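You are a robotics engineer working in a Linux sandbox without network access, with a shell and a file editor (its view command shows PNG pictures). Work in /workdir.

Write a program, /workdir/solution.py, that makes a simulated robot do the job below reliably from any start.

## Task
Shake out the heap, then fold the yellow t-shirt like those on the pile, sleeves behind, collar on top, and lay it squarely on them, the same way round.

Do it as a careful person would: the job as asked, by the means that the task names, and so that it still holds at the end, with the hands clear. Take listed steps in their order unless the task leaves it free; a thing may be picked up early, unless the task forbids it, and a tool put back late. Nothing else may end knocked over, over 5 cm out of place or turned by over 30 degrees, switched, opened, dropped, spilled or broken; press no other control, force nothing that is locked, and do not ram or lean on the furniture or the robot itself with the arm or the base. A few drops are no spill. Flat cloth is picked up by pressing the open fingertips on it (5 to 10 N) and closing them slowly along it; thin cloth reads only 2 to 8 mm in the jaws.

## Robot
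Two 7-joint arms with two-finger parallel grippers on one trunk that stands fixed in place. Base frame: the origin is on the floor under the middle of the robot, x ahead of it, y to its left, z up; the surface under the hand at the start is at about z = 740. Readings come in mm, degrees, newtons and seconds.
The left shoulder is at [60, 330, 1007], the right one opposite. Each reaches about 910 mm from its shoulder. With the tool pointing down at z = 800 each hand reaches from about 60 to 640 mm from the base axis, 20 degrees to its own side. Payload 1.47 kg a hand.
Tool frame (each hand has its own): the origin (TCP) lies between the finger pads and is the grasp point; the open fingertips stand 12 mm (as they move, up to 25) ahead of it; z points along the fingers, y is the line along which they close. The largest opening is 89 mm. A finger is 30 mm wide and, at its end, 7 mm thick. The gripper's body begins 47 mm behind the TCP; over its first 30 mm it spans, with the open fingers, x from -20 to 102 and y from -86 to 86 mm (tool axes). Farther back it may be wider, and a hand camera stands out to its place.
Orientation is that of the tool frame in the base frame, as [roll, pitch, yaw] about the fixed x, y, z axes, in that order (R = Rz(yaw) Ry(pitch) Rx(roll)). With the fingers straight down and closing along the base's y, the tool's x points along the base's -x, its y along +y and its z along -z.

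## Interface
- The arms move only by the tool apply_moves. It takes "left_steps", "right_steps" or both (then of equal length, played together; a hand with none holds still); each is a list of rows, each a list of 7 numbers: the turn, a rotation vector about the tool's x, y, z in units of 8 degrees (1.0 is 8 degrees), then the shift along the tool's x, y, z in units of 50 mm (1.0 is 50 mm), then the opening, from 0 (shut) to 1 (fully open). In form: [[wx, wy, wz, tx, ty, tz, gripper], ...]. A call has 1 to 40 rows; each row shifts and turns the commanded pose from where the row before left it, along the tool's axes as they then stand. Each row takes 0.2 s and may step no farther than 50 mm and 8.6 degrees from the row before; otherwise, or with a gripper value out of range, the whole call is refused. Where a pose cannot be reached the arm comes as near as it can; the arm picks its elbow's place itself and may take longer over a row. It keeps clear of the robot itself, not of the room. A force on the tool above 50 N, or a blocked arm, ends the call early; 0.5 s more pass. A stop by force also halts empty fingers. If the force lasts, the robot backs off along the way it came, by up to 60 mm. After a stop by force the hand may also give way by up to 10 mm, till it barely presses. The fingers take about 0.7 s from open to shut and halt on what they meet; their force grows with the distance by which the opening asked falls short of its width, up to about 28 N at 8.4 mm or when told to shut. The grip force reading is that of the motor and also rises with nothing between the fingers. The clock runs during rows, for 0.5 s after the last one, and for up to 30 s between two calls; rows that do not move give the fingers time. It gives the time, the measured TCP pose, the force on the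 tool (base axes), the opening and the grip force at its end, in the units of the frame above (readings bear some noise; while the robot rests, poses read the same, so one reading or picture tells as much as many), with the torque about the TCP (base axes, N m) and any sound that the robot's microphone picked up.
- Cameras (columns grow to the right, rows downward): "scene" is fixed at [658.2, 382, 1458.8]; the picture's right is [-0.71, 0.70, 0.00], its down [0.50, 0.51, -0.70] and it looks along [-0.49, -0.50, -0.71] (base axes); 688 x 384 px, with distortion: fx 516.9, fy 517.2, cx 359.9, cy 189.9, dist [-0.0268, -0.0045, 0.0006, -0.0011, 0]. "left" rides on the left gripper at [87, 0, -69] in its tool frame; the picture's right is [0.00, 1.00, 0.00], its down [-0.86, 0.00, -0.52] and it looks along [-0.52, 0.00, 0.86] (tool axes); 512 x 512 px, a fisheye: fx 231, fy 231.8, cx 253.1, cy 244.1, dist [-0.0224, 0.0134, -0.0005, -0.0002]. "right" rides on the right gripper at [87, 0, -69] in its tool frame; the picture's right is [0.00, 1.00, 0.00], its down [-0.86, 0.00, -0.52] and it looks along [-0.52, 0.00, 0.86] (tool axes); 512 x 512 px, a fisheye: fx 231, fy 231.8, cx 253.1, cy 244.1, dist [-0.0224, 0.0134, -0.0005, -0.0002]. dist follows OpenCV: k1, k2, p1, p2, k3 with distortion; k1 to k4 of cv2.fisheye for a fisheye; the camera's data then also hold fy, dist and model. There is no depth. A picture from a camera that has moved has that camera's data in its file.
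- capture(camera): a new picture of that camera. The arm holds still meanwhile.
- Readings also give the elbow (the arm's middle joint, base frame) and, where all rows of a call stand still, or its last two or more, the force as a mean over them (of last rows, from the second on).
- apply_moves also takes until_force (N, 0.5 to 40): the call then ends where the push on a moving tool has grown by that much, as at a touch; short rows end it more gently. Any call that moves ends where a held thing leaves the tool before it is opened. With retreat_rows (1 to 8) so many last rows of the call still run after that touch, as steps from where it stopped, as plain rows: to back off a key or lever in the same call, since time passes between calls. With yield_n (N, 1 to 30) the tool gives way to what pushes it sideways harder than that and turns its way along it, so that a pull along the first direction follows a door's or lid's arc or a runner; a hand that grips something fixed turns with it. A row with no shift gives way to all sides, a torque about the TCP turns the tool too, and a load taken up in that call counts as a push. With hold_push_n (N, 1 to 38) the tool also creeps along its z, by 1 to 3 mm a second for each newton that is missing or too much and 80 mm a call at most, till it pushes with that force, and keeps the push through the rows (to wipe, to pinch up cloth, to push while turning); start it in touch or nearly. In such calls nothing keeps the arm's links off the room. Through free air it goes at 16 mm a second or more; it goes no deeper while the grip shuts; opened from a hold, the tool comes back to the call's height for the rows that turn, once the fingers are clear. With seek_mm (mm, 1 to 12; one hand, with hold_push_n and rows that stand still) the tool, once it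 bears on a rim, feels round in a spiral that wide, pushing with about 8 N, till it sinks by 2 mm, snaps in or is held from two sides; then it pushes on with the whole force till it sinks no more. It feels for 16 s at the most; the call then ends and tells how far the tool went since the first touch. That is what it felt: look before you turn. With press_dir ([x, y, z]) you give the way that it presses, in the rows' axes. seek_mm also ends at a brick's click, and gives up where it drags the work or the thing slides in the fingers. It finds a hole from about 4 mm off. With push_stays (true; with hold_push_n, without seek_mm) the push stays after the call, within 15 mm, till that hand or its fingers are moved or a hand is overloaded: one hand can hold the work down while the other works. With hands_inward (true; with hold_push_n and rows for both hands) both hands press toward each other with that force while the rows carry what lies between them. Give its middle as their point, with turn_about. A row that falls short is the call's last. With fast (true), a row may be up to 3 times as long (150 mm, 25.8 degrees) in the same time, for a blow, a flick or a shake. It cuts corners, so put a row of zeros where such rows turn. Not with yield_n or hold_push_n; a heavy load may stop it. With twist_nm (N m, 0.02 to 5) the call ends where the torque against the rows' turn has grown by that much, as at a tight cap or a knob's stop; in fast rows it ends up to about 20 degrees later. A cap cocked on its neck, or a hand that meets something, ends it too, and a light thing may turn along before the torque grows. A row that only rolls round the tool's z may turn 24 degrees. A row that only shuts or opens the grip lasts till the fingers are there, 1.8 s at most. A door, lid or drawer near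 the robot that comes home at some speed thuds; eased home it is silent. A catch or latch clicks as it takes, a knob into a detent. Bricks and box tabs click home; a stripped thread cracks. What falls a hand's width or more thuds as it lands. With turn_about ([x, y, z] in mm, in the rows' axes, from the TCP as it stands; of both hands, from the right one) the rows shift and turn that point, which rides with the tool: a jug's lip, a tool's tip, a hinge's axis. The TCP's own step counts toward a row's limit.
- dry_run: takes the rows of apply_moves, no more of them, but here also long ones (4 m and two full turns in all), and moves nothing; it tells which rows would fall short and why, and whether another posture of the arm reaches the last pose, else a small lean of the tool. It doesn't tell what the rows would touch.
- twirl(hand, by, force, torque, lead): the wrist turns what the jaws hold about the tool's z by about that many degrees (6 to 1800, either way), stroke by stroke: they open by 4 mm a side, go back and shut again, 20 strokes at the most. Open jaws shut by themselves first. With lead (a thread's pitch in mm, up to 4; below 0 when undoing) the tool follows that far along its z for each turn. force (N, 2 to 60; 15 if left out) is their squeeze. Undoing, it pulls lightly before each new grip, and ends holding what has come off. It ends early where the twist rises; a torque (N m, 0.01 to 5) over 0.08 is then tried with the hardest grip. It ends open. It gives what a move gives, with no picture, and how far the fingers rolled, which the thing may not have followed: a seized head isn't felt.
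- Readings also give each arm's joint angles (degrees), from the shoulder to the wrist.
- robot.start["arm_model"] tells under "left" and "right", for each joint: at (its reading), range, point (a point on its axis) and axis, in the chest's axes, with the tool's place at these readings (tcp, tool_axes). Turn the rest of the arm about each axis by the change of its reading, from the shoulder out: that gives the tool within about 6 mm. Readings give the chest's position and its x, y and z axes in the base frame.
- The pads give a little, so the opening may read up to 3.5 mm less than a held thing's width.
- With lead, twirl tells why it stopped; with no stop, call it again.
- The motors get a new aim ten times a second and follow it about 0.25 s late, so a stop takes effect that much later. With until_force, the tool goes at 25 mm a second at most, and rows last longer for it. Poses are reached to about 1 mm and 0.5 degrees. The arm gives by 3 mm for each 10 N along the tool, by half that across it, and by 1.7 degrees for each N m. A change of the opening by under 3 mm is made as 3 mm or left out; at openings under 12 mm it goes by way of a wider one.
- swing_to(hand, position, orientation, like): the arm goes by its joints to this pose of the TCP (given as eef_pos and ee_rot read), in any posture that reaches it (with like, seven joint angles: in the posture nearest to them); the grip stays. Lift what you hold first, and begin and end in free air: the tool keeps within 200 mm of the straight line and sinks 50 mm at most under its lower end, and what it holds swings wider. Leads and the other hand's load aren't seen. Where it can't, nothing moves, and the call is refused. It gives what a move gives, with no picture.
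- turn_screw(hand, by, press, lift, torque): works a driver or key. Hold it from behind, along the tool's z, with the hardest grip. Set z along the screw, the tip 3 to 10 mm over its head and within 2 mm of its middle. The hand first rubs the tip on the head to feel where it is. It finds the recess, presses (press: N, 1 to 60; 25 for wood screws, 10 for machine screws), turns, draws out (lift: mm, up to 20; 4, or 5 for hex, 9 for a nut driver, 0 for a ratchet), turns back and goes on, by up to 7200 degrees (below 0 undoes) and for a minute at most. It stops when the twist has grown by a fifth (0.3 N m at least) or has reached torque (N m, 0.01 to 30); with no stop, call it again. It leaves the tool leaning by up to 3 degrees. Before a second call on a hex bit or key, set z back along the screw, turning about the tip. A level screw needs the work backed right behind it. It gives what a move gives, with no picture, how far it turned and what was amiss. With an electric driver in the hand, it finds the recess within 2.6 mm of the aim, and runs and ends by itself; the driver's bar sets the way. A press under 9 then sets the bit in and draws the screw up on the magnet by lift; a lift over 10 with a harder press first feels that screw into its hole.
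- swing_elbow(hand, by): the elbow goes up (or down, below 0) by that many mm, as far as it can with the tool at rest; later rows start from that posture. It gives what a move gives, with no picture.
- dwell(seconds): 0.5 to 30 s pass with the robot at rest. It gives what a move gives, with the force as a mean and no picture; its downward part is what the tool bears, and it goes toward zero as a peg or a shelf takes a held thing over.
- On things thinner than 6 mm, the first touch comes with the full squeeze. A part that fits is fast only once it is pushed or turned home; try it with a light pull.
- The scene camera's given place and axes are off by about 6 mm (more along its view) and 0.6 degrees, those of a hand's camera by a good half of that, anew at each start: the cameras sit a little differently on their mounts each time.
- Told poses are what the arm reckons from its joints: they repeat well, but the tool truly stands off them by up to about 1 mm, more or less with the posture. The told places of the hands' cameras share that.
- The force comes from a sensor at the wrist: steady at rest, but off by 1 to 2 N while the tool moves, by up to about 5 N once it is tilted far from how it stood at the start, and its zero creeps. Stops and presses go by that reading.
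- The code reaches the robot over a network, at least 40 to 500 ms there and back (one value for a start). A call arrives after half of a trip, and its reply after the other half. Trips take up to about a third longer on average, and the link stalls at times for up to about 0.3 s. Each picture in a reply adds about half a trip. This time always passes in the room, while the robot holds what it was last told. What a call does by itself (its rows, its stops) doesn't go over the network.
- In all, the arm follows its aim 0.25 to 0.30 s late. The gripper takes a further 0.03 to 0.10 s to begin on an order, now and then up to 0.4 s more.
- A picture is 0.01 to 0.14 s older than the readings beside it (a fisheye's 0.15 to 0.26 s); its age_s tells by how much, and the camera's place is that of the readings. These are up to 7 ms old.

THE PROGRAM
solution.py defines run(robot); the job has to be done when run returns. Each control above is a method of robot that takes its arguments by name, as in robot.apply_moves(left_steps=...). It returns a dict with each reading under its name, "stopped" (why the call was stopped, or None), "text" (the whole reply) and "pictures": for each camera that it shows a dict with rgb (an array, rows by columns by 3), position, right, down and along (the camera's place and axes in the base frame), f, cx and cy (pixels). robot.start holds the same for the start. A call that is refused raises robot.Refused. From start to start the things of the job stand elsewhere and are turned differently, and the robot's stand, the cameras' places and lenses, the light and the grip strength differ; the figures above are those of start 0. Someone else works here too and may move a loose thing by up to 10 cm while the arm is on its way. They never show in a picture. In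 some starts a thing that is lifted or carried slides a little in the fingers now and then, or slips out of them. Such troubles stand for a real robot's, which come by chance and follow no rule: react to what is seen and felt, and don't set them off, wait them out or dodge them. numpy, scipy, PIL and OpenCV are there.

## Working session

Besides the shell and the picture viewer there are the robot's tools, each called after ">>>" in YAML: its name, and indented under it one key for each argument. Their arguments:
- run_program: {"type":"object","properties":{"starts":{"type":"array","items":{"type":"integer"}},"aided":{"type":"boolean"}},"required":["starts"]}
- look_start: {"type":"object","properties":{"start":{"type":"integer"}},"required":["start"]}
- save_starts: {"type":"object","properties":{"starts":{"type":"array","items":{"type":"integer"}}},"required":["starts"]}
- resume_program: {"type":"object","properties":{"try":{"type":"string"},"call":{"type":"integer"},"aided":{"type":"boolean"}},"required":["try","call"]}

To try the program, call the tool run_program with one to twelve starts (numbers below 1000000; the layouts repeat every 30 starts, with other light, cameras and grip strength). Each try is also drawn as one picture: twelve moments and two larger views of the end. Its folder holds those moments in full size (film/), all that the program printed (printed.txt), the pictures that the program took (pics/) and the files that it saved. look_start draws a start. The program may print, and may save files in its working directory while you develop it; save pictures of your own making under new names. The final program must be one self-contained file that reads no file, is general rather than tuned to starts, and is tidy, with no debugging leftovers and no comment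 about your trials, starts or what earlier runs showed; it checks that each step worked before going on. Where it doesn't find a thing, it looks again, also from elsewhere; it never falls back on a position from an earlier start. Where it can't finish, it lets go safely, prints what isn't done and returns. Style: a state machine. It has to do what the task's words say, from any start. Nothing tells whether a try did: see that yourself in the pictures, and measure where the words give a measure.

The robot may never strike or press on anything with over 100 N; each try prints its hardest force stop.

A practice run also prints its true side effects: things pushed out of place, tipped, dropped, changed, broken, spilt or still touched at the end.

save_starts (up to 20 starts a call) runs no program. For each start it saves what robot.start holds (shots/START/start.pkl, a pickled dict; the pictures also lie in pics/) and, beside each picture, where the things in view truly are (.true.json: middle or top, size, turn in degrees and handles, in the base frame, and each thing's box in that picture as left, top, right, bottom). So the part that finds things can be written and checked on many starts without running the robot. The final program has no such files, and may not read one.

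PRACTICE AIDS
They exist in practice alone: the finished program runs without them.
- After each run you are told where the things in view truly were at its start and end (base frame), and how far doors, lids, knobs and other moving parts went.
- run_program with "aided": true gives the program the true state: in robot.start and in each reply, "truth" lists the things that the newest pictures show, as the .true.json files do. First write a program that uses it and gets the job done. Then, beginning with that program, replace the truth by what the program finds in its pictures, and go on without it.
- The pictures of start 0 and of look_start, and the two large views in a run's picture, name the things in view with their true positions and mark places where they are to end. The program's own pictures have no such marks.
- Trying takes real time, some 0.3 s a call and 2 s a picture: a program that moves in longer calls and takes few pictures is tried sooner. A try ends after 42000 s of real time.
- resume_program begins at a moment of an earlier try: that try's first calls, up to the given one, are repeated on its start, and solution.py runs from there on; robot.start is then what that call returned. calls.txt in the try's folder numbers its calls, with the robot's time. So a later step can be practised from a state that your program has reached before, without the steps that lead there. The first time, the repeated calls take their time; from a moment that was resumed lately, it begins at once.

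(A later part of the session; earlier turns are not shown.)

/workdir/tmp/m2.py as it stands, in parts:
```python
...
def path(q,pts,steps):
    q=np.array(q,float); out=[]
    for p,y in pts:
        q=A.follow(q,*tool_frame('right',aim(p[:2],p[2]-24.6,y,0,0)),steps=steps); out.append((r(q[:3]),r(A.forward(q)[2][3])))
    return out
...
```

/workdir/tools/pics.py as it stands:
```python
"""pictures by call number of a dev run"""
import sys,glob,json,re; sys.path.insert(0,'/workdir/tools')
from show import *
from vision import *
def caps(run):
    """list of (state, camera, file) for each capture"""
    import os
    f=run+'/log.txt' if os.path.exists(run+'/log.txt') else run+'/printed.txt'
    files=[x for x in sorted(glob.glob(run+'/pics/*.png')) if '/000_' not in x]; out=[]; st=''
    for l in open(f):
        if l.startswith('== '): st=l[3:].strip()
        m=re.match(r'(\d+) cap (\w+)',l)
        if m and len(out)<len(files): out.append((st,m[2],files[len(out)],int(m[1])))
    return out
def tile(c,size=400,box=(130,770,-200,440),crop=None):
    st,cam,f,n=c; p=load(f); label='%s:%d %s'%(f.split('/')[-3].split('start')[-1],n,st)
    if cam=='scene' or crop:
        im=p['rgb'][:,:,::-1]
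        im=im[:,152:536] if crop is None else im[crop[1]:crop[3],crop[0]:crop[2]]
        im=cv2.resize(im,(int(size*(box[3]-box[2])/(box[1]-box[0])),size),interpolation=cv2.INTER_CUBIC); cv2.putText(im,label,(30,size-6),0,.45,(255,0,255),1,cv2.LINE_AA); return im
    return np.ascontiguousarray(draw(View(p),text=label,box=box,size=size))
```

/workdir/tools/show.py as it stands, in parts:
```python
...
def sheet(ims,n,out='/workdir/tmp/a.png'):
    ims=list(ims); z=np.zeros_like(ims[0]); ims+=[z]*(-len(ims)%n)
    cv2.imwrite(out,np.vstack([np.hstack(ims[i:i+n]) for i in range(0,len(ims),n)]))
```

View /workdir/tmp/a.png

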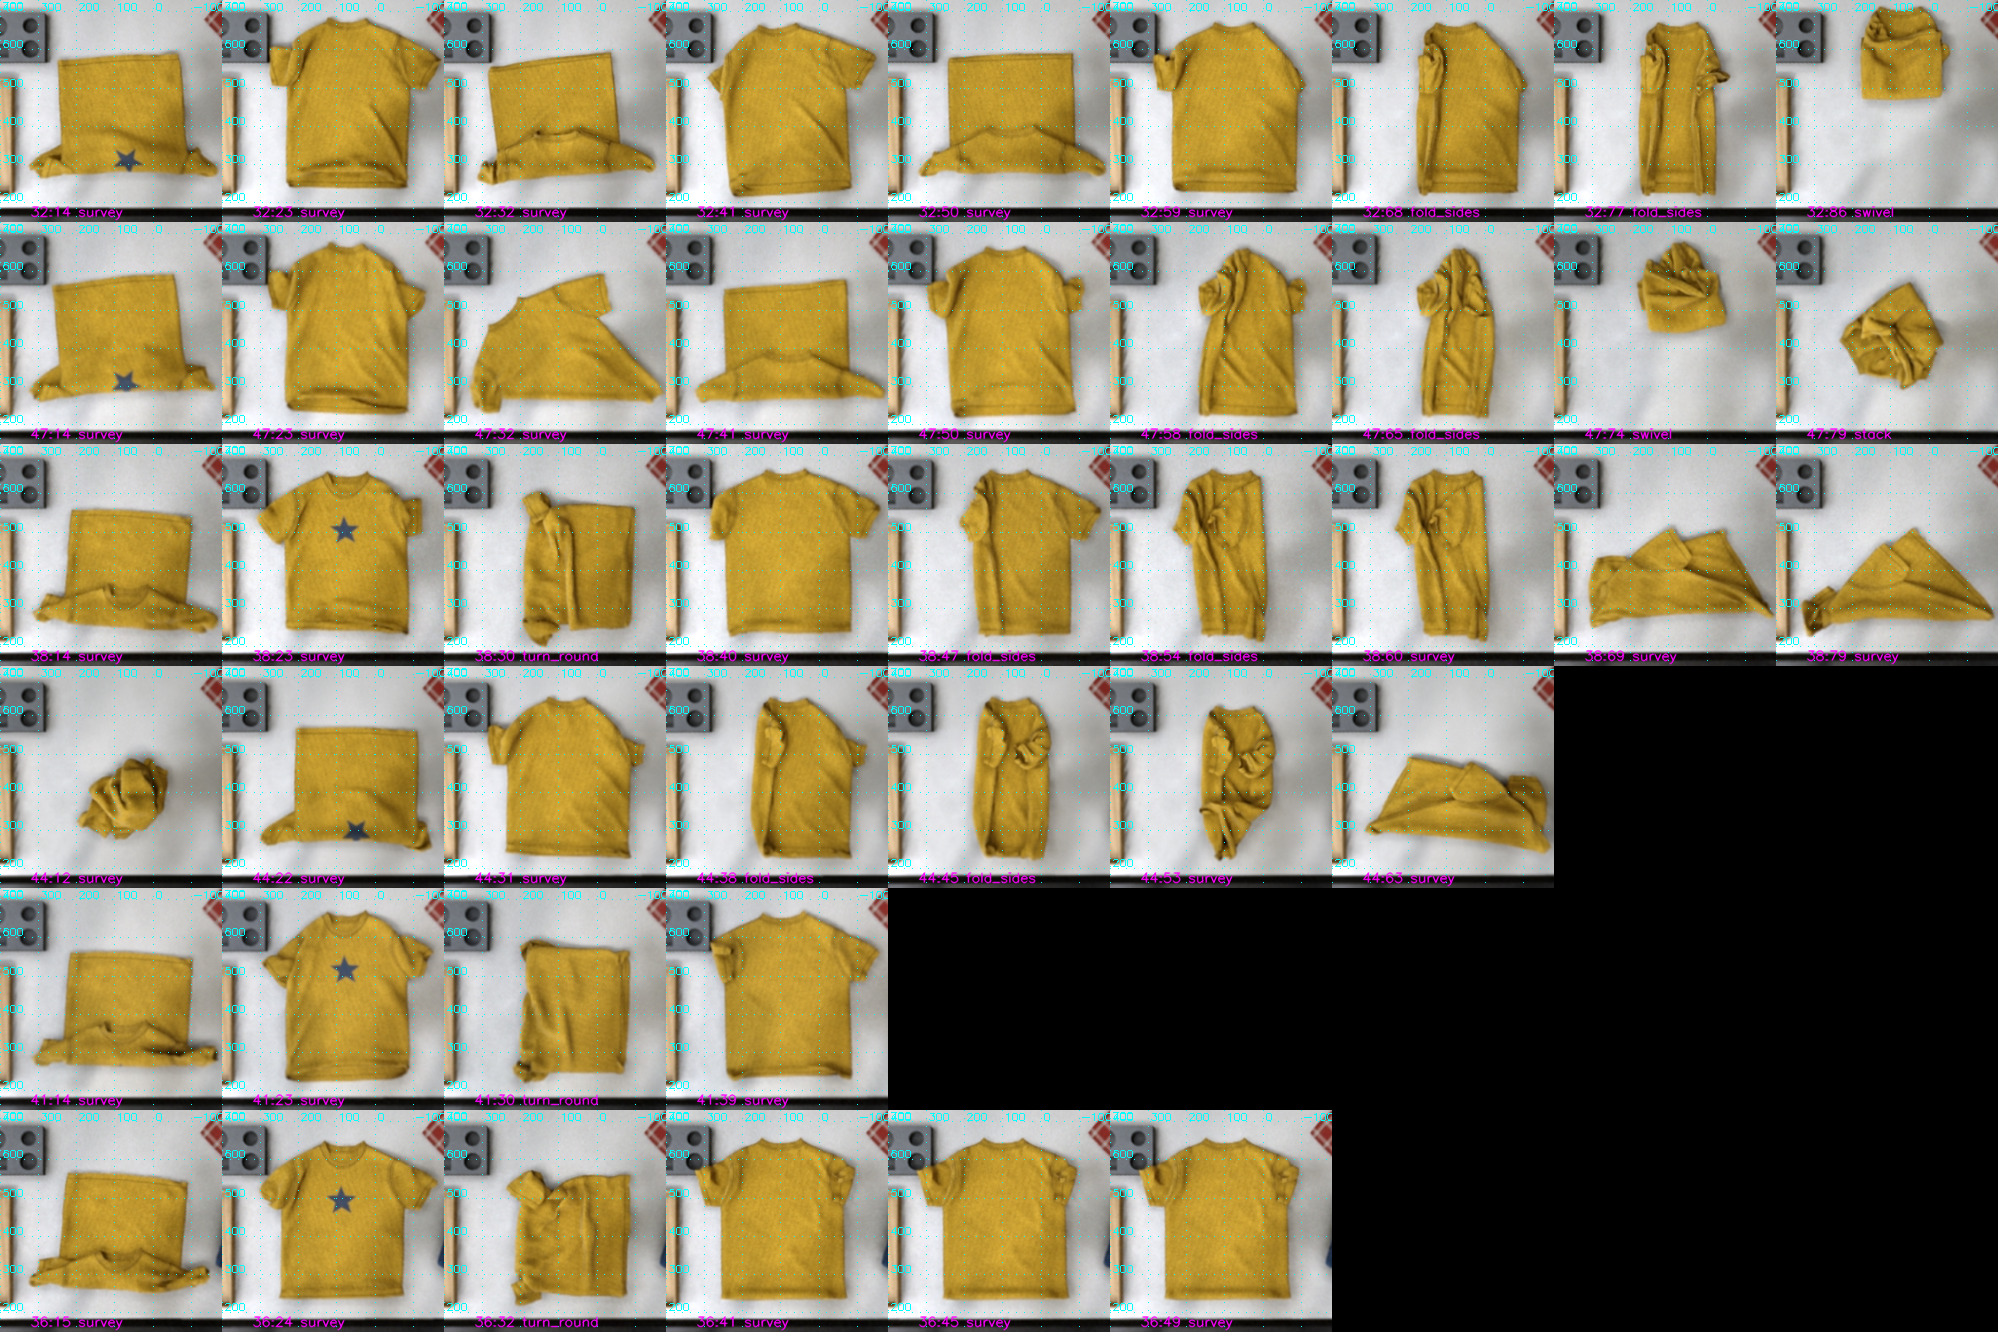

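View /workdir/tmp/b.png

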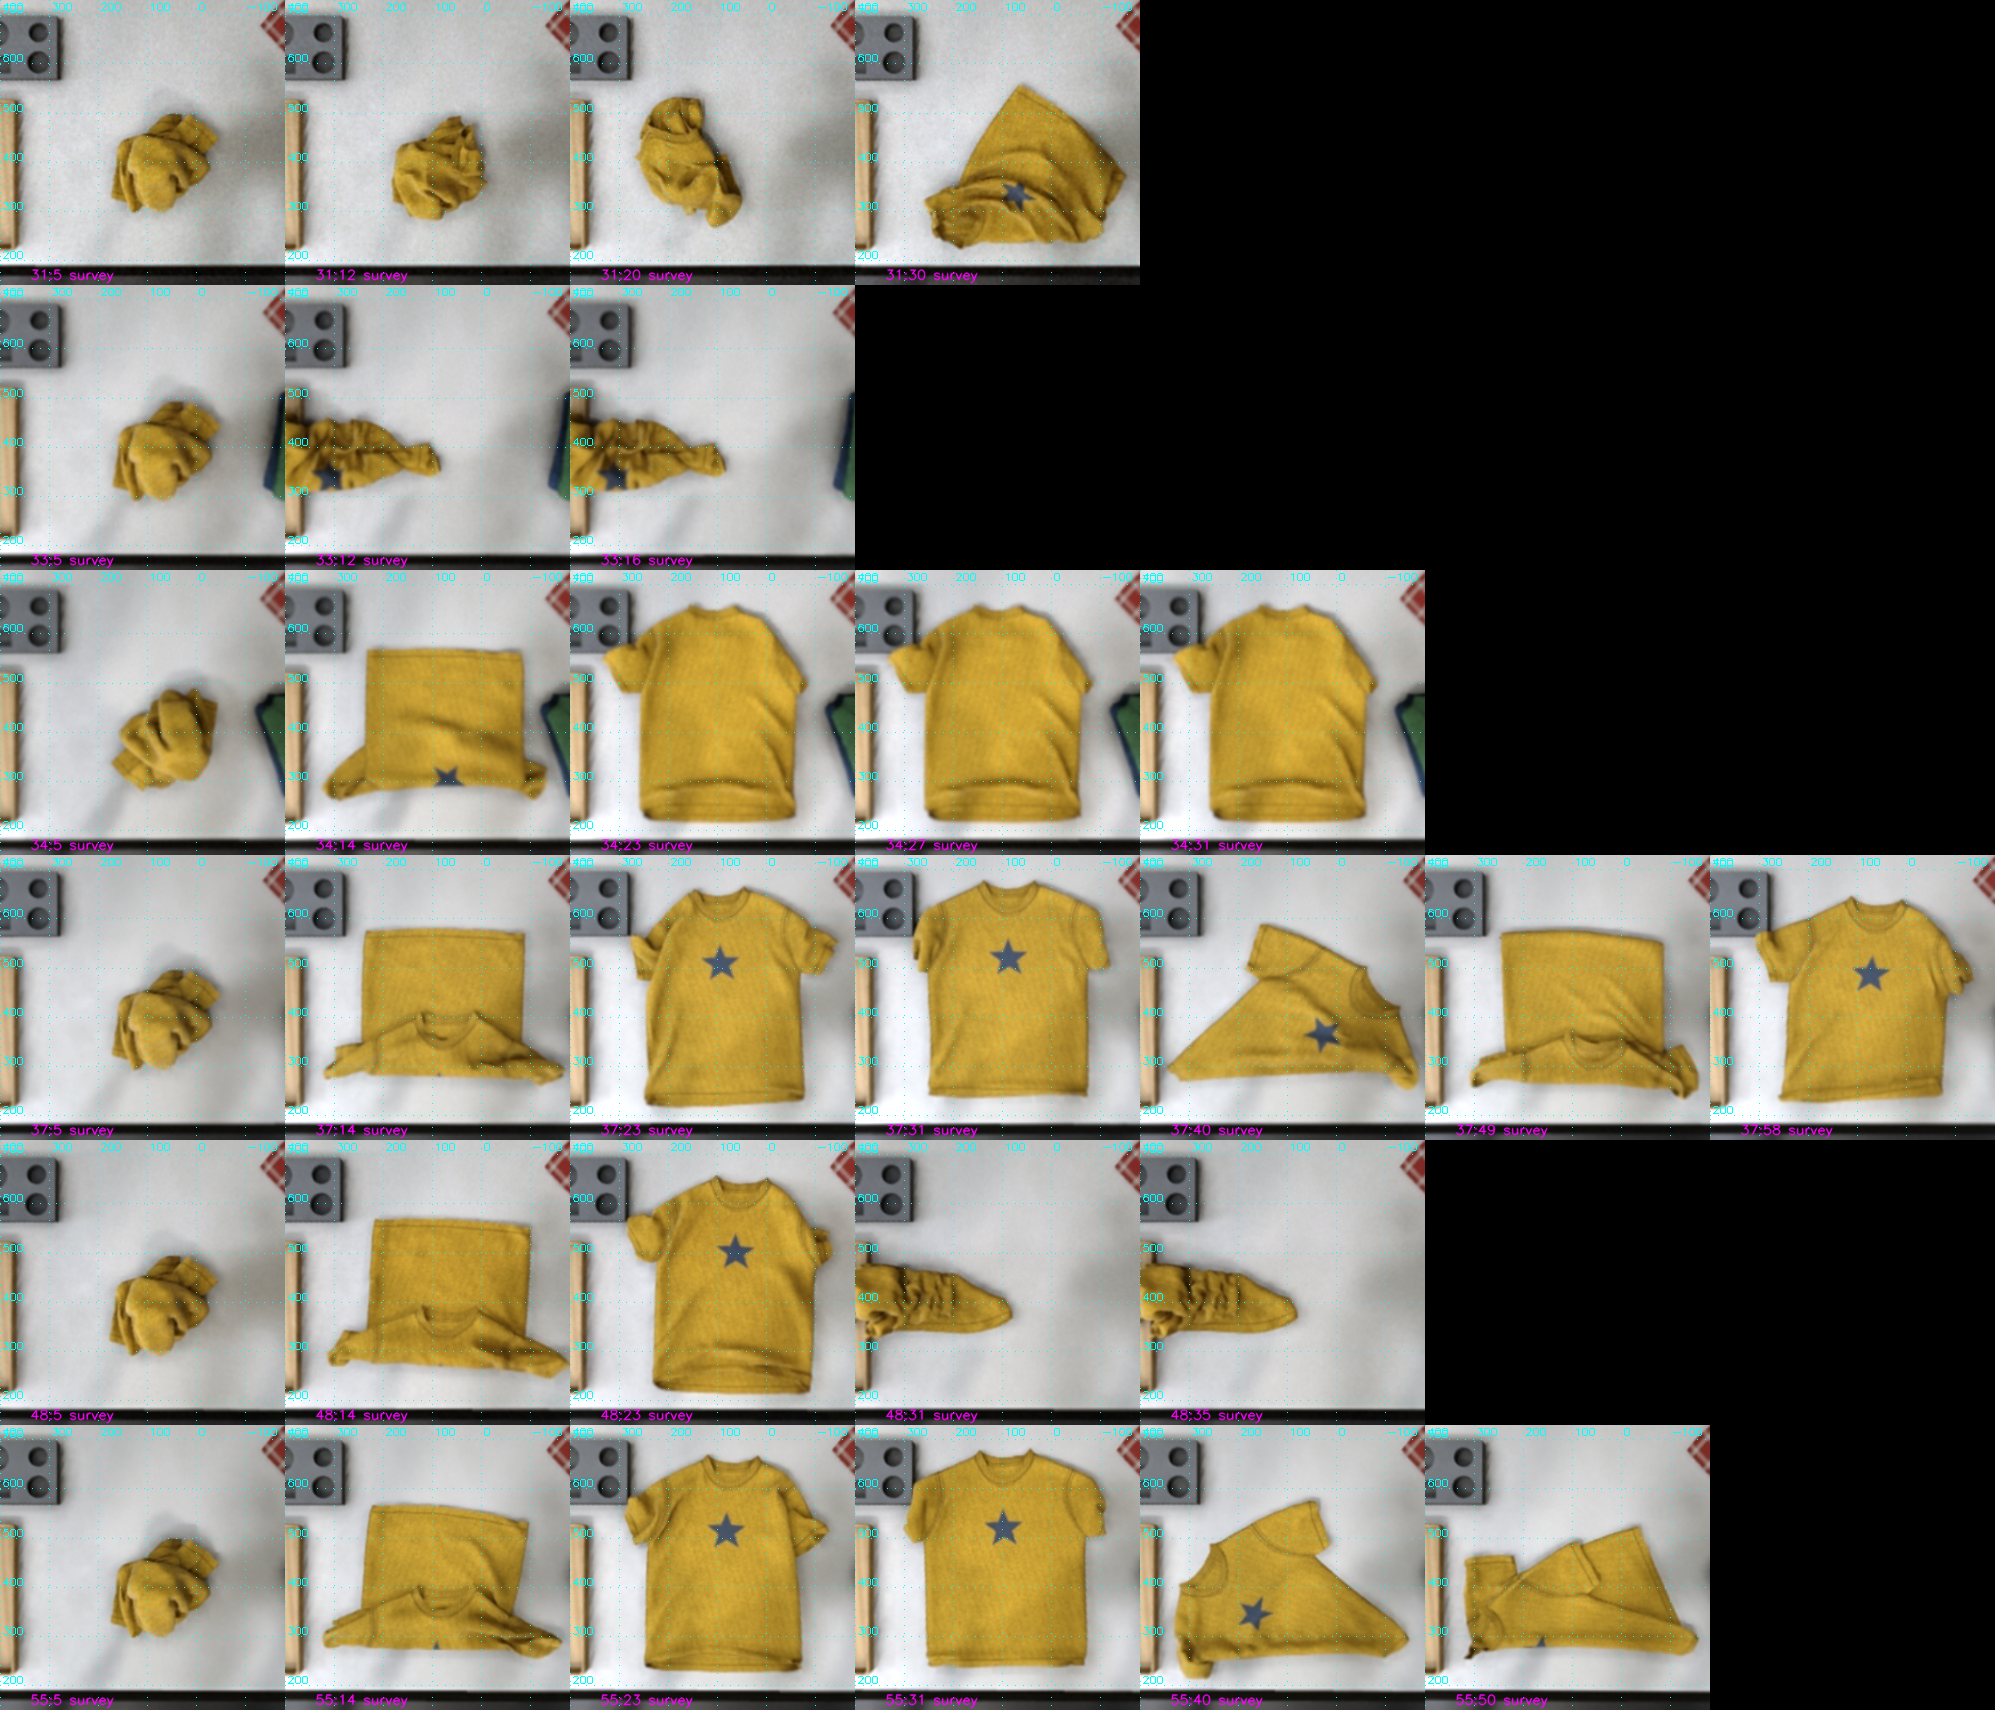

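```bash
cd /workdir; cat > tmp/v1.py <<'E'
import sys; sys.path.insert(0,'/workdir/tools')
from pics import *
ims=[]
for n,rng in ((32,(59,90)),(38,(40,58)),(44,(31,50)),(47,(50,76))):
    C=[c for c in caps(f'/workdir/runs/013_start{n}') if rng[0]<=c[3]<=rng[1] and c[1]!='right']
    print(n,[(c[1],c[3]) for c in C])
    row=[cv2.resize(tile(c,400,box=(190,710,-160,360),crop=(200,40,520,360) if c[1]=='scene' else None),(400,400)) for c in C[:5]]
    row+=[np.zeros((400,400,3),'u1')]*(5-len(row)); ims+=row
sheet(ims,5,'/workdir/tmp/a.png')
E
python tmp/v1.py; sed -n 1,200p runs/013_start38/log.txt | cut -c1-200
```

```text
32 [('left', 59), ('scene', 63), ('left', 68), ('scene', 72), ('left', 77), ('scene', 81), ('left', 86)]
38 [('left', 40), ('scene', 44), ('left', 47), ('scene', 51), ('left', 54)]
44 [('left', 31), ('scene', 35), ('left', 38), ('scene', 42), ('left', 45)]
47 [('left', 50), ('scene', 54), ('left', 58), ('scene', 62), ('left', 65), ('scene', 69), ('left', 74)]
{'trail': 50, 'taut': 3, 'opening': 0.36, 'inset': 15, 'landing': 16, 'lean': 0, 'apex': 0.5, 'half_apex': 0.75, 'half_landing': 30, 'half_lean': 0, 'press': 7, 'stack': 'side', 'top': 8, 'pile_trail'
== start
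1 sw0 t=3.9 l[370,278,1074] F[0,0,0] g88.8|r[420,-200,1124] F[0,0,0] g88.8   
2 sw0 t=8.2 l[390,110,1160] F[0,0,0] g88.8|r[420,-200,1125] F[0,0,0] g88.8   
3 cap right
     T [[317, 72, 741], [389, 80, 741], [445, -22, 741], [341, 153, 741], [480, 54, 745]] 0.21 851.0
== survey
4 ap1 t=10.0 l[390,110,1160] F[0,0,0] g32.4|r[419,-200,1124] F[0,0,0] g32.0 m[194,96,72]  
5 cap left
     T [[317, 72, 741], [389, 80, 741], [445, -22, 741], [341, 153, 741], [480, 54, 745]] 0.21 851.0
   box [397, 74] 49 [167, 228] fill 74
   fit 239 area 281 [251, 157, 284] front False hem False [[7, 8, 1, 0], [0, 0, 0, 0]] folds [([100, 199], 111), None]
== shake_out
6 ap6 t=12.7 l[334,162,771] F[0,0,1] g32.4|r[445,-26,771] F[0,0,0] g32.0 m[101,100,22]  
7 ap8 t=15.1 l[342,150,769] F[-1,1,8] g2.0|r[446,-11,768] F[0,-1,6] g2.4 m[75,148,22]  
8 ap10 t=17.9 l[479,240,1156] F[0,0,-1] g2.0|r[479,-90,1155] F[0,0,0] g2.4 m[65,115,25]  
9 ap8 t=20.3 l[479,240,1157] F[0,0,0] g2.0|r[478,-90,1156] F[0,0,-1] g2.4 m[210,112,74]  
10 ap16 t=24.3 l[479,319,1156] F[0,-2,-1] g2.0|r[479,-169,1155] F[0,2,0] g2.4 m[220,102,82]  
11 ap24 t=30.1 l[284,279,825] F[1,0,0] g2.0|r[280,-130,825] F[0,0,0] g2.4 m[285,92,14]  
12 ap2 t=31.5 l[285,279,838] F[1,0,0] g20.0|r[280,-130,840] F[0,0,0] g19.2 m[284,89,15]  
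== survey
13 ap5 t=34.2 l[391,111,1160] F[0,0,0] g32.0|r[419,-200,1124] F[0,0,0] g32.0 m[194,82,23]  
14 cap left
     T [[560, 211, 747], [538, -100, 742], [275, -158, 762], [290, 295, 749], [354, 66, 746]] 0.7 770.0
   box [403, 61] -4 [304, 452] fill 75
   fit 701 area 1027 [132, 80, 266] front False hem True [[0, 7, 7, 10], [0, 8, 10, 10]] folds [([131, 176], 137), ([129, 193], 142)]
== spread
15 ap6 t=38.0 l[541,198,771] F[0,0,0] g32.0|r[523,-84,771] F[0,0,0] g32.0 m[52,95,59]  
16 ap8 t=40.4 l[530,198,768] F[2,0,6] g4.4|r[512,-82,767] F[1,0,6] g6.4 m[52,142,56]  
17 ap10 t=43.2 l[442,241,1249] F[0,0,-1] g3.6|r[440,-41,1249] F[0,0,-1] g5.2 m[55,116,53]  
18 cap scene
     T [[450, 256, 1217], [441, -60, 1228], [456, -74, 890], [462, 282, 923], [416, 95, 830]] 0.15 1242.0
19 ap33 t=51.0 l[262,218,774] F[1,0,2] g3.6|r[260,-68,775] F[0,0,0] g3.6 m[55,115,7]  
20 ap4 t=53.0 l[233,216,788] F[1,0,0] g19.6|r[229,-67,788] F[0,0,0] g19.6 m[51,109,7]  
== survey
21 ap6 t=55.8 l[390,110,1155] F[0,0,0] g32.0|r[419,-198,1122] F[0,0,-1] g32.0 m[49,63,19]  
22 sw0 t=57.2 l[390,110,1160] F[0,0,0] g32.0|r[419,-198,1121] F[0,0,-1] g32.0   
23 cap left
     T [[271, 233, 746], [244, -83, 757], [586, -106, 741], [540, 295, 755], [647, 73, 742]] 0.88 773.0
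   box [438, 70] 10 [431, 413] fill 75
   fit 904 area 1327 [664, 61, 89] front True hem True [[9, 9, 10, 10], [2, 0, 7, 10]] folds [([226, 140], 47), ([171, 147], 39)]
== turn_round
24 ap6 t=60.9 l[263,211,771] F[0,0,0] g32.0|r[252,-66,769] F[0,0,0] g32.0 m[119,77,8]  
25 ap8 t=63.3 l[278,211,768] F[-1,0,8] g4.8|r[267,-65,767] F[-2,0,9] g4.4 m[126,124,8]  
26 ap13 t=66.9 l[573,100,1250] F[0,0,-1] g4.4|r[300,99,1250] F[0,0,0] g4.0 m[31,73,11]  
   MARGIN [11, 127, 27] (4, 14, 8, [336, 219, 1349, 50], [278, 127, 1342, 48])  
27 ap14 t=70.5 l[549,-56,775] F[0,0,0] g4.4|r[270,-55,776] F[0,0,0] g4.0 m[11,127,27]  
28 ap4 t=72.3 l[549,-82,790] F[0,0,0] g19.6|r[270,-80,790] F[0,0,0] g19.2 m[107,119,23]  
29 ap5 t=74.9 l[389,109,1156] F[0,0,0] g31.6|r[420,-202,1122] F[0,0,0] g31.6 m[61,100,26]  
30 cap left
     T [[565, -99, 743], [262, -81, 749], [221, 137, 741], [581, 181, 752], [408, 113, 742]] 0.63 786.0
   box [403, 50] -2 [385, 284] fill 85
31 ap6 t=77.7 l[269,-70,767] F[0,0,4] g31.6|r[548,-84,767] F[0,0,1] g31.6 m[80,103,48]  
32 ap8 t=80.1 l[270,-57,767] F[0,-2,7] g4.4|r[551,-71,767] F[0,-2,8] g4.4 m[111,133,46]  
33 ap13 t=83.6 l[440,243,1253] F[0,0,0] g4.0|r[437,-40,1250] F[0,0,0] g4.4 m[103,127,43]  
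34 cap scene
     T [[438, -55, 1227], [439, 250, 1228], [405, 269, 901], [463, -76, 904], [436, 113, 830]] 0.11 1245.0
35 ap33 t=92.1 l[264,221,774] F[0,0,0] g4.0|r[260,-65,774] F[0,0,0] g4.4 m[132,113,7]  
36 ap4 t=93.9 l[235,219,789] F[0,0,0] g20.0|r[230,-66,788] F[0,0,0] g19.2 m[128,106,7]  
== survey
37 ap6 t=96.0 l[389,111,1157] F[0,0,0] g31.6|r[419,-197,1123] F[0,0,0] g32.0 m[125,41,19]  
38 sw0 t=97.7 l[388,111,1157] F[0,0,0] g31.6|r[420,-200,1125] F[0,0,0] g32.0   
39 sw0 t=98.8 l[390,110,1159] F[0,0,0] g31.6|r[420,-200,1124] F[0,0,0] g32.0   
40 cap left
     T [[240, -82, 745], [234, 223, 750], [541, 239, 741], [569, -150, 744], [654, 87, 742]] 0.95 766.0
   box [446, 73] -2 [423, 426] fill 78
   fit 1151 area 1414 [666, 91, 92] front False hem True [[8, 0, 10, 10], [10, 10, 10, 8]] folds [([199, 144], 18), ([230, 132], 39)]
== fold_sides
   crease 1 [95, 95]
41 ap8 t=101.9 l[562,236,770] F[0,0,1] g31.6|r[252,223,771] F[-1,0,0] g32.0 m[55,101,60]  
42 ap8 t=104.3 l[564,223,769] F[0,2,7] g5.2|r[253,212,767] F[0,2,7] g4.4 m[95,252,62]  
43 ap4 t=105.8 l[564,152,777] F[0,0,1] g3.2|r[255,138,777] F[0,0,1] g2.8 m[90,206,63]  
44 cap scene
     T [[234, -76, 743], [233, 138, 759], [544, 186, 741], [564, -150, 744], [656, 83, 742]] 0.75 772.0
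45 ap4 t=107.9 l[565,117,790] F[0,0,0] g19.2|r[257,103,791] F[0,0,0] g20.0 m[96,180,55]  
46 ap6 t=110.1 l[389,110,1158] F[0,0,0] g31.6|r[421,-199,1123] F[0,-1,1] g32.0 m[73,100,52]  
47 cap left
     T [[234, -77, 742], [241, 102, 761], [541, 186, 741], [564, -150, 744], [656, 83, 742]] 0.76 783.0
   box [448, 16] 8 [434, 346] fill 74
   fit 671 area 1108 [666, 98, 92] front False hem False [[0, 0, 0, 2], [10, 10, 10, 2]] folds [([103, 76], 27), ([235, 134], 43)]
   crease -1 [90, 106]
48 ap6 t=112.5 l[250,-58,768] F[0,0,0] g31.6|r[549,-139,769] F[0,0,0] g32.0 m[120,102,44]  
49 ap8 t=114.9 l[252,-46,767] F[0,-1,6] g5.2|r[551,-126,767] F[-1,-2,8] g4.8 m[149,116,42]  
50 ap11 t=118.1 l[248,-2,778] F[1,0,0] g5.2|r[530,119,776] F[0,-1,1] g4.8 m[89,125,34]  
51 cap scene
     T [[223, -5, 751], [240, 101, 761], [539, 189, 741], [538, 118, 751], [653, 84, 742]] 0.53 782.0
52 ap4 t=120.2 l[245,33,791] F[0,0,0] g19.2|r[528,153,790] F[0,0,0] g19.6 m[84,230,28]  
53 ap6 t=123.1 l[392,111,1155] F[0,0,0] g32.4|r[420,-198,1121] F[0,0,0] g31.6 m[47,87,30]  
54 cap left
     T [[224, 1, 757], [241, 101, 761], [526, 206, 741], [533, 126, 758], [653, 84, 742]] 0.55 777.0
   box [437, 93] 10 [443, 233] fill 79
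   fit 287 area 813 [655, 79, 85] front False hem False [[3, 0, 0, 4], [2, 0, 0, 8]] folds [([151, 39], 25), ([81, 122], 8)]
== fold_in_half
55 ap6 t=126.4 l[222,150,772] F[0,0,0] g32.0|r[248,-36,771] F[0,0,0] g31.6 m[58,88,8]  
56 ap8 t=128.8 l[235,146,768] F[-1,1,6] g0.0|r[260,-28,765] F[0,0,0] g0.0 m[78,129,8]  
MISHAP a pinch took no cloth
== recover
57 ap3 t=130.2 l[238,144,872] F[0,0,0] g0.0|r[260,-29,874] F[0,0,0] g0.0 m[41,117,10]  
58 ap2 t=131.8 l[240,144,886] F[0,0,0] g20.0|r[259,-29,888] F[0,0,0] g20.0 m[37,115,25]  
== survey
59 ap5 t=134.4 l[392,112,1157] F[0,0,0] g32.0|r[419,-200,1124] F[0,0,0] g32.0 m[63,92,28]  
60 cap left
     T [[224, -2, 757], [240, 101, 760], [526, 206, 741], [533, 127, 758], [653, 84, 742]] 0.56 776.0
   box [436, 92] 11 [444, 233] fill 79
   fit 340 area 813 [225, 86, 264] front False hem False [[2, 0, 0, 2], [2, 0, 6, 8]] folds [([92, 35], 8), ([84, 192], 30)]
== shake_out
61 ap7 t=137.6 l[648,137,767] F[-2,0,14] g32.0|r[229,12,771] F[0,0,1] g32.4 m[155,92,34]  
62 ap8 t=140.0 l[636,136,768] F[2,0,6] g4.8|r[242,20,769] F[-1,0,6] g4.0 m[170,135,33]  
63 ap10 t=143.6 l[480,279,1157] F[0,0,0] g2.4|r[480,-131,1157] F[0,0,0] g3.6 m[134,108,37]  
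64 ap8 t=146.1 l[480,280,1157] F[0,0,0] g2.4|r[480,-132,1157] F[0,0,0] g3.6 m[291,107,73]  
65 ap8 t=148.6 l[480,311,1156] F[0,-2,0] g2.4|r[479,-164,1157] F[0,2,0] g3.6 m[300,103,83] stopped in row 8 (left hand): the force on the too 
66 ap24 t=154.4 l[283,272,825] F[1,0,0] g2.4|r[281,-124,824] F[0,0,0] g3.6 m[271,100,15]  
67 ap2 t=156.2 l[285,271,839] F[1,0,0] g19.2|r[281,-123,837] F[0,0,0] g19.6 m[271,95,15]  
== survey
68 ap5 t=158.8 l[390,110,1160] F[0,0,0] g31.6|r[420,-200,1124] F[0,0,0] g32.4 m[194,87,23]  
69 cap left
     T [[294, -159, 774], [481, -42, 742], [420, 287, 741], [503, 100, 748], [326, 285, 749]] 0.55 774.0
   box [379, 72] -3 [254, 469] fill 66
   fit 555 area 784 [208, 275, 211] front False hem False [[0, 0, 1, 10], [7, 0, 6, 7]] folds [([-58, 152], 4), ([118, 152], 125)]
== shake_out
70 ap6 t=162.5 l[377,293,772] F[0,0,0] g31.6|r[293,-160,770] F[0,-1,3] g32.4 m[227,96,15]  
71 ap8 t=164.9 l[375,279,767] F[0,2,7] g3.6|r[301,-148,770] F[-1,-2,7] g3.6 m[315,117,15]  
72 ap9 t=167.5 l[480,292,1156] F[0,-1,0] g3.6|r[480,-141,1157] F[0,0,0] g1.6 m[311,100,20]  
73 ap8 t=170.0 l[479,292,1157] F[0,0,0] g3.6|r[480,-140,1157] F[0,0,0] g1.6 m[313,105,73]  
74 ap6 t=172.0 l[480,321,1157] F[0,-1,0] g3.6|r[480,-169,1157] F[-1,1,0] g1.6 m[323,103,83]  
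75 ap24 t=177.8 l[284,280,823] F[1,0,0] g3.6|r[279,-132,825] F[0,0,0] g1.6 m[286,94,14]  
76 ap2 t=179.4 l[285,280,838] F[1,0,0] g19.6|r[279,-131,839] F[0,0,0] g19.6 m[285,91,14]  
== survey
77 ap5 t=182.1 l[390,110,1158] F[0,0,0] g31.6|r[420,-200,1125] F[0,0,0] g31.6 m[194,85,23]  
78 sw0 t=184.1 l[390,110,1159] F[0,0,0] g31.6|r[420,-200,1125] F[0,0,0] g31.6   
79 cap left
     T [[287, -168, 746], [504, 36, 742], [310, 328, 761], [463, 125, 749], [258, 269, 765]] 0.48 803.0
   box [339, 73] -17 [319, 464] fill 46
   fit 511 area 682 [113, 240, 226] front False hem False [[0, 0, 2, 10], [4, 0, 7, 9]] folds [([-197, 207], 5), ([132, 135], 133)]
== shake_out
```

View /workdir/tmp/a.png

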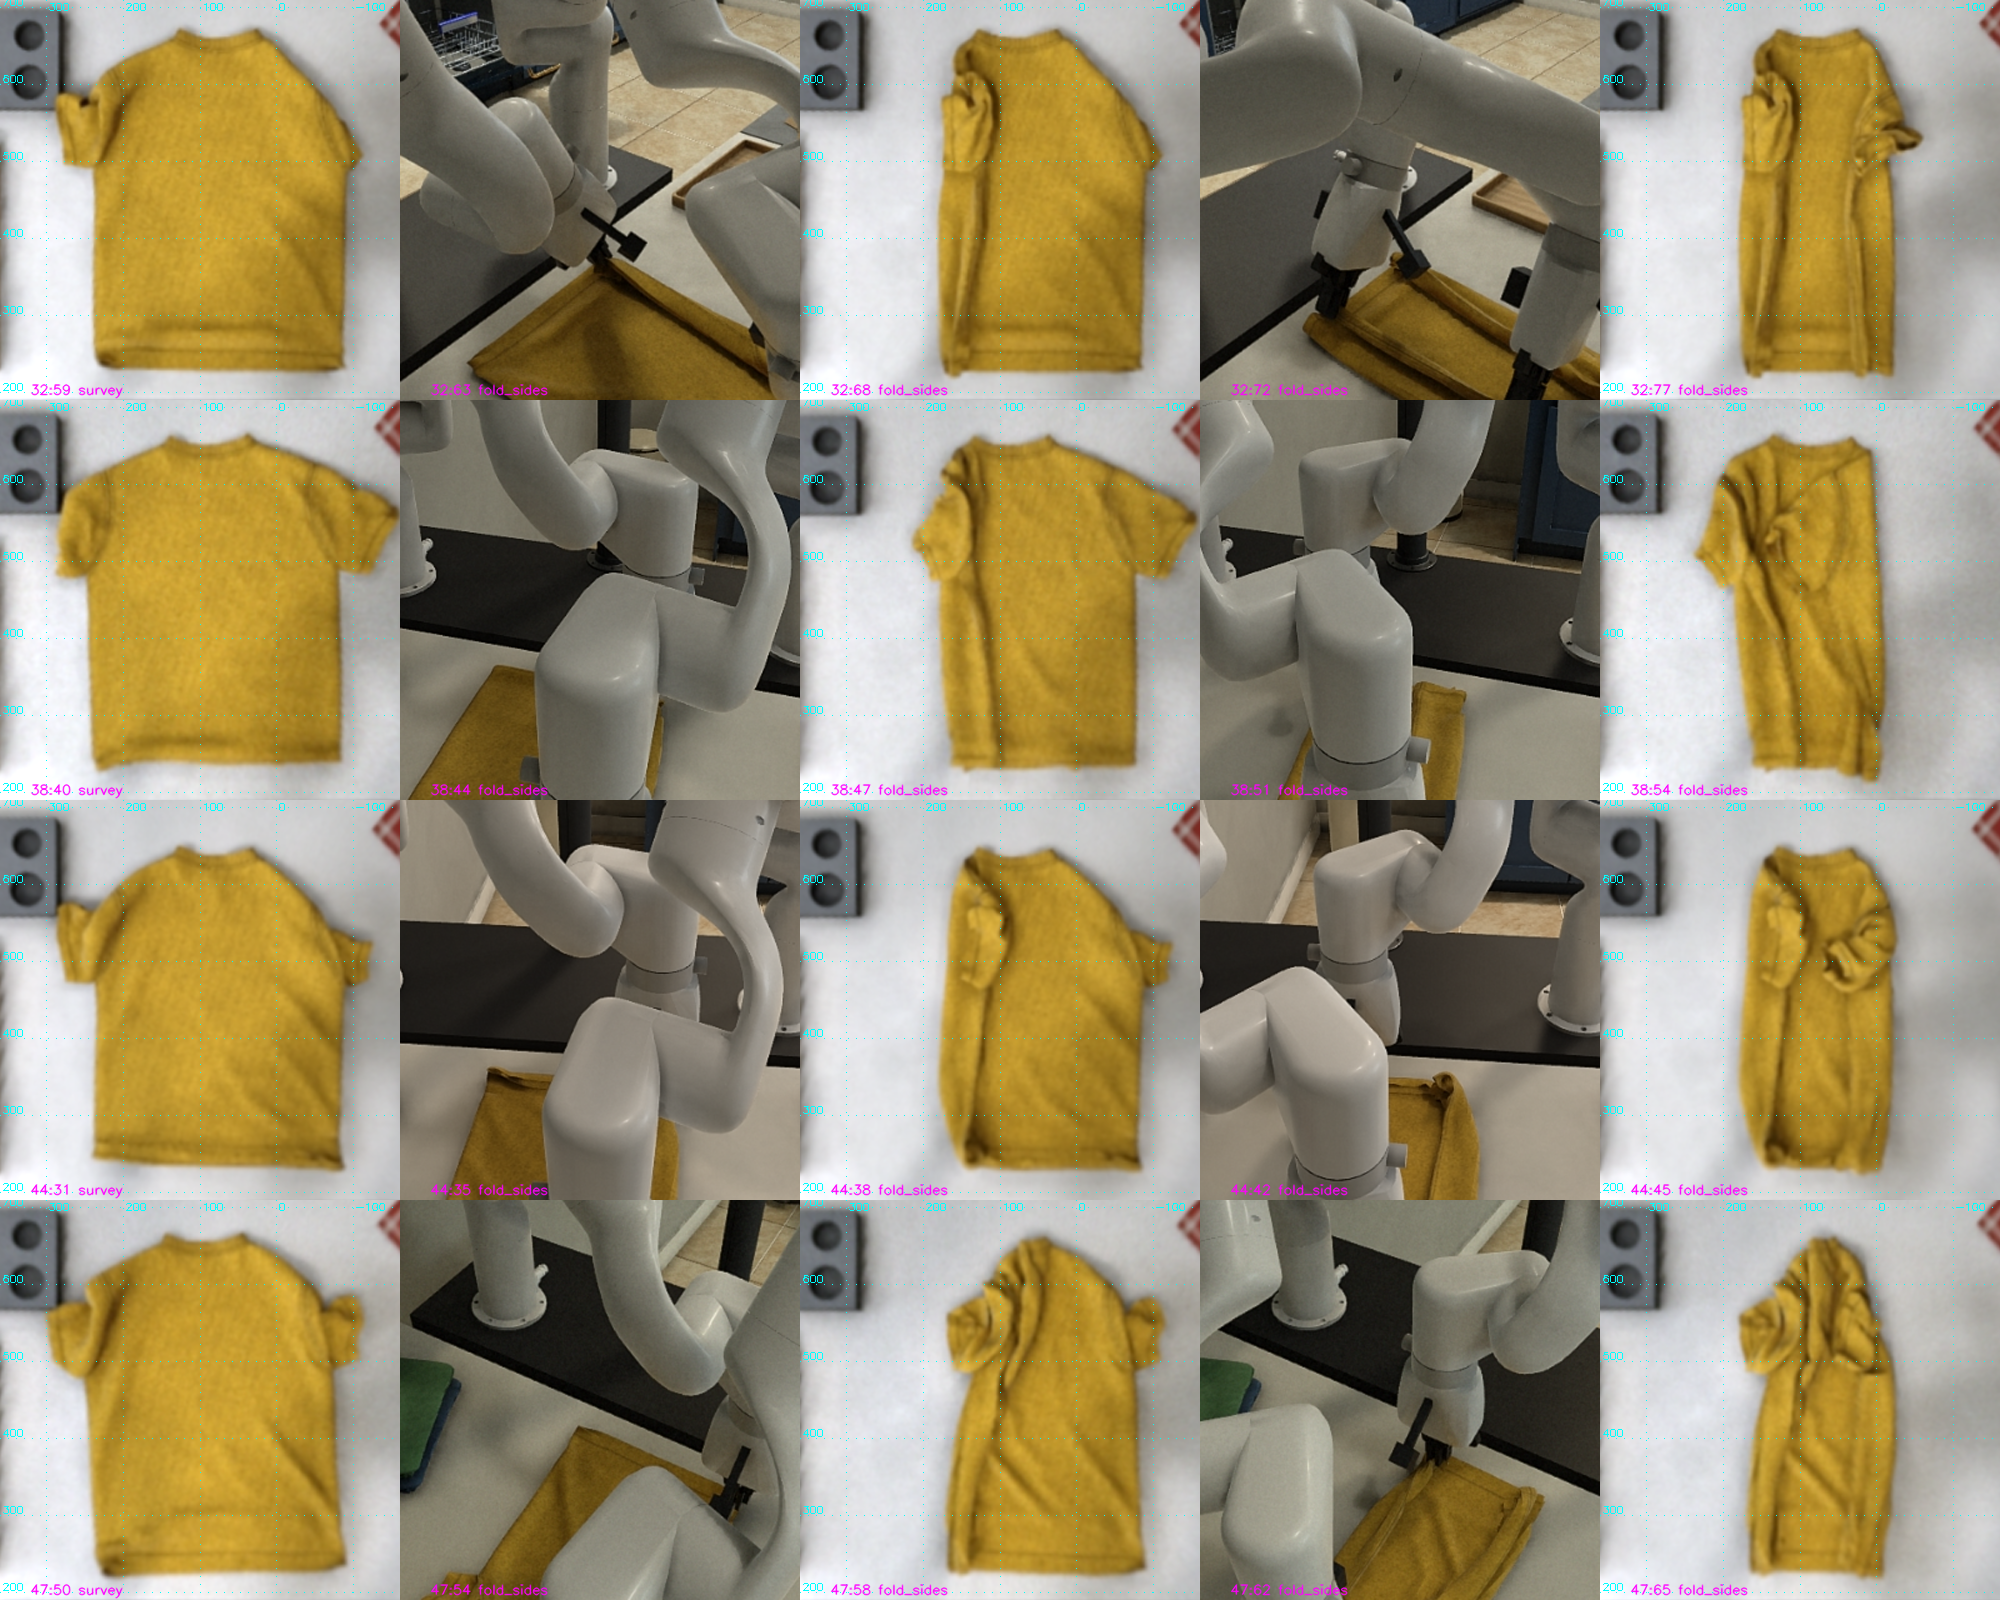

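```bash
cd /workdir; grep -n -i "tuck\|def " old/src_b009/job.py | head -60; ls old tmp tools; for n in 31 33 44; do echo --- $n; grep -v "^     T" runs/013_start$n/log.txt | sed -n 8,22p | cut -c1-170; done; echo; grep -v "^     T" runs/013_start48/log.txt | sed -n 36,52p | cut -c1-170; for f in runs/013_*/log.txt; do grep -m1 "^[678] ap8" $f | cut -c1-120; done
```

```text
11:def yaw_for(closing, preferred):
16:def mirrored(point, line):
25:    def __init__(self, robot):
29:    def run(self):
38:    def start(self):
44:    def recover(self):
64:    def rest(hand):
67:    def withdraw(self):
74:    def look(self):
81:    def find_pile(self):
85:    def survey(self):
100:    def in_reach(hand, point):
103:    def half_folded(self, side):
111:    def shake(self, depth):
118:    def shake_out(self):
142:        def pair(x, z, span, speed):
157:    def take_side(self):
165:    def lay_out(self):
176:        def hanging(lift, back, speed):
195:    def snapshot(self):
198:    def fold_over(self, flat, line, landing, before=(), start=25, ceiling=150, leans=None):
220:    def fold_side(self):
232:    def fold_in_half(self):
254:    def take_bundle(self, bundle, end):
265:    def stack(self):
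275:    def carry(self, bundle, held, end, tail=None):
287:        def over(back, lift, speed):
307:    def inspect(self):
312:def run(robot):
old:
src_b009
src_b010
src_b013

tmp:
a.png
b.png
m1.py
m2.py
m3.py
n1.py
n2.py
n3.py
o.png
piles.json
reach.py
right_0.png
right_1.png
s.png
surveys.pkl
t1.py
t2.py
t3.py
v1.py

tools:
__pycache__
bot.py
geo.py
kin.py
log.py
mock.py
ov.py
pics.py
sheet.py
show.py
--- 31
5 cap left
   box [401, 72] 48 [168, 229] fill 74
   fit 239 area 284 [253, 151, 286] front False hem False [[7, 8, 1, 0], [0, 0, 0, 0]] folds [([96, 203], 115), None]
== shake_out
6 ap6 t=12.5 l[338,158,772] F[0,0,2] g31.5|r[450,-25,771] F[0,0,0] g32.0 m[99,98,22]  
7 ap8 t=14.7 l[345,147,770] F[0,1,6] g0.0|r[450,-11,769] F[0,-2,7] g2.3 m[72,147,22]  
MISHAP a pinch took no cloth
== recover
8 ap3 t=16.1 l[344,146,871] F[0,0,0] g0.0|r[448,-11,870] F[0,0,0] g2.3 m[71,135,26]  
9 ap7 t=18.9 l[398,379,1172] F[0,0,0] g0.0|r[379,109,831] F[0,0,0] g2.3 m[117,135,36]  
10 ap2 t=20.9 l[398,379,1186] F[0,0,0] g20.0|r[379,109,845] F[0,0,0] g19.1 m[205,184,72]  
== survey
11 ap4 t=23.1 l[390,111,1157] F[0,0,0] g32.0|r[422,-199,1120] F[0,0,0] g31.5 m[182,92,62]  
12 cap left
   box [382, 91] 24 [173, 197] fill 80
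--- 33
5 cap left
   box [395, 69] 47 [166, 231] fill 74
   fit 239 area 285 [248, 150, 284] front False hem False [[7, 8, 1, 0], [0, 0, 0, 0]] folds [([100, 197], 111), None]
== shake_out
6 ap6 t=12.1 l[332,156,772] F[0,0,2] g32.0|r[445,-29,772] F[0,0,0] g32.4 m[99,99,22]  
7 ap8 t=14.4 l[339,142,770] F[0,2,8] g1.1|r[444,-15,768] F[0,-2,7] g2.5 m[71,148,22]  
MISHAP a pinch took no cloth
== recover
8 ap3 t=15.6 l[338,143,872] F[0,0,0] g1.1|r[443,-14,870] F[0,0,0] g2.5 m[71,134,25]  
9 ap7 t=18.4 l[400,382,1171] F[0,0,0] g1.1|r[379,110,832] F[0,0,0] g2.5 m[116,134,36]  
10 ap2 t=20.4 l[400,382,1185] F[0,0,0] g19.1|r[379,109,845] F[0,0,0] g19.1 m[205,185,72]  
== survey
11 ap4 t=22.7 l[391,112,1157] F[0,0,0] g32.4|r[421,-199,1121] F[0,0,0] g32.0 m[182,90,62]  
12 cap left
   box [372, 282] -18 [178, 366] fill 60
--- 44
5 cap left
   box [382, 59] -39 [228, 178] fill 73
   fit 227 area 295 [199, 36, 321] front False hem False [[7, 10, 1, 0], [0, 0, 0, 0]] folds [([139, 90], 116), None]
== shake_out
6 ap6 t=14.0 l[335,160,771] F[0,0,0] g32.0|r[449,-23,771] F[0,0,2] g32.0 m[99,99,22]  
7 ap8 t=16.6 l[337,145,768] F[0,2,7] g2.3|r[444,-11,770] F[1,-2,6] g0.0 m[73,151,22]  
MISHAP a pinch took no cloth
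== recover
8 ap3 t=18.3 l[336,145,871] F[0,0,0] g2.3|r[442,-10,872] F[0,0,0] g0.0 m[73,135,24]  
9 ap7 t=20.6 l[379,110,831] F[0,0,0] g2.3|r[400,-378,1173] F[0,0,0] g0.0 m[134,75,29]  
10 ap2 t=22.1 l[379,111,845] F[0,0,0] g19.1|r[400,-378,1188] F[0,0,0] g20.1 m[411,75,37]  
== survey
11 ap4 t=24.7 l[391,110,1155] F[0,0,0] g32.3|r[420,-197,1122] F[0,0,0] g32.0 m[194,92,41]  
12 cap left
   box [384, 70] -34 [239, 183] fill 73

   fit 726 area 1375 [648, 44, 85] front True hem False [[10, 2, 10, 1], [3, 0, 10, 10]] folds [([221, 132], 39), ([162, 160], 35)]
== shake_out
24 ap6 t=59.6 l[554,254,778] F[-2,0,11] g32.5|r[229,-75,770] F[0,0,0] g31.9 m[201,110,20]  
25 ap8 t=61.9 l[542,242,767] F[0,1,4] g0.8|r[239,-63,767] F[-1,-1,6] g2.5 m[267,145,20]  
MISHAP a pinch took no cloth
== recover
26 ap3 t=64.0 l[543,242,873] F[0,0,0] g0.8|r[240,-64,872] F[0,0,0] g2.5 m[264,120,24]  
27 ap8 t=67.5 l[402,379,1174] F[0,0,0] g0.3|r[380,109,833] F[0,0,0] g2.5 m[205,111,29]  
28 ap2 t=68.7 l[402,379,1188] F[0,0,0] g19.6|r[380,108,847] F[0,0,0] g19.6 m[205,151,56]  
== survey
29 ap4 t=71.6 l[392,112,1159] F[0,0,0] g31.6|r[421,-199,1123] F[0,0,0] g31.6 m[182,123,63]  
30 sw0 t=73.8 l[392,112,1159] F[0,0,0] g31.6|r[420,-200,1125] F[0,0,0] g31.6   
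31 cap left
   box [400, 288] 28 [250, 343] fill 50
   fit 344 area 426 [475, 211, 71] front False hem False [[8, 8, 0, 0], [4, 0, 0, 0]] folds [([218, -21], 154), ([226, -616], 18)]
== shake_out
MISHAP no room for the fingers
7 ap8 t=14.7 l[345,147,770] F[0,1,6] g0.0|r[450,-11,769] F[0,-2,7] g2.3 m[72,147,22]  
7 ap8 t=16.4 l[342,143,768] F[0,2,7] g2.4|r[450,-17,768] F[0,-2,6] g2.4 m[77,149,23]  
7 ap8 t=14.4 l[339,142,770] F[0,2,8] g1.1|r[444,-15,768] F[0,-2,7] g2.5 m[71,148,22]  
7 ap8 t=16.5 l[337,142,768] F[1,2,6] g3.2|r[444,-13,770] F[1,-1,6] g2.0 m[73,149,23]  
7 ap8 t=15.4 l[340,153,768] F[-1,2,7] g2.4|r[443,-6,768] F[0,-1,7] g3.2 m[73,149,21]  
7 ap8 t=17.5 l[341,145,770] F[-1,1,8] g1.5|r[446,-15,767] F[0,-1,7] g2.8 m[74,146,22]  
7 ap8 t=15.1 l[342,150,769] F[-1,1,8] g2.0|r[446,-11,768] F[0,-1,6] g2.4 m[75,148,22]  
7 ap8 t=14.8 l[343,150,769] F[-1,2,7] g2.1|r[449,-9,768] F[0,-2,7] g2.5 m[73,148,22]  
7 ap8 t=16.6 l[337,145,768] F[0,2,7] g2.3|r[444,-11,770] F[1,-2,6] g0.0 m[73,151,22]  
7 ap8 t=15.2 l[341,145,768] F[0,2,7] g2.9|r[450,-13,771] F[1,-2,7] g1.6 m[74,151,22]  
7 ap8 t=15.2 l[338,150,768] F[-1,2,7] g2.5|r[446,-12,768] F[0,-2,7] g2.5 m[76,148,21]  
7 ap8 t=14.2 l[344,148,770] F[0,2,8] g1.7|r[452,-11,767] F[0,-2,7] g2.4 m[72,149,22]  
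```

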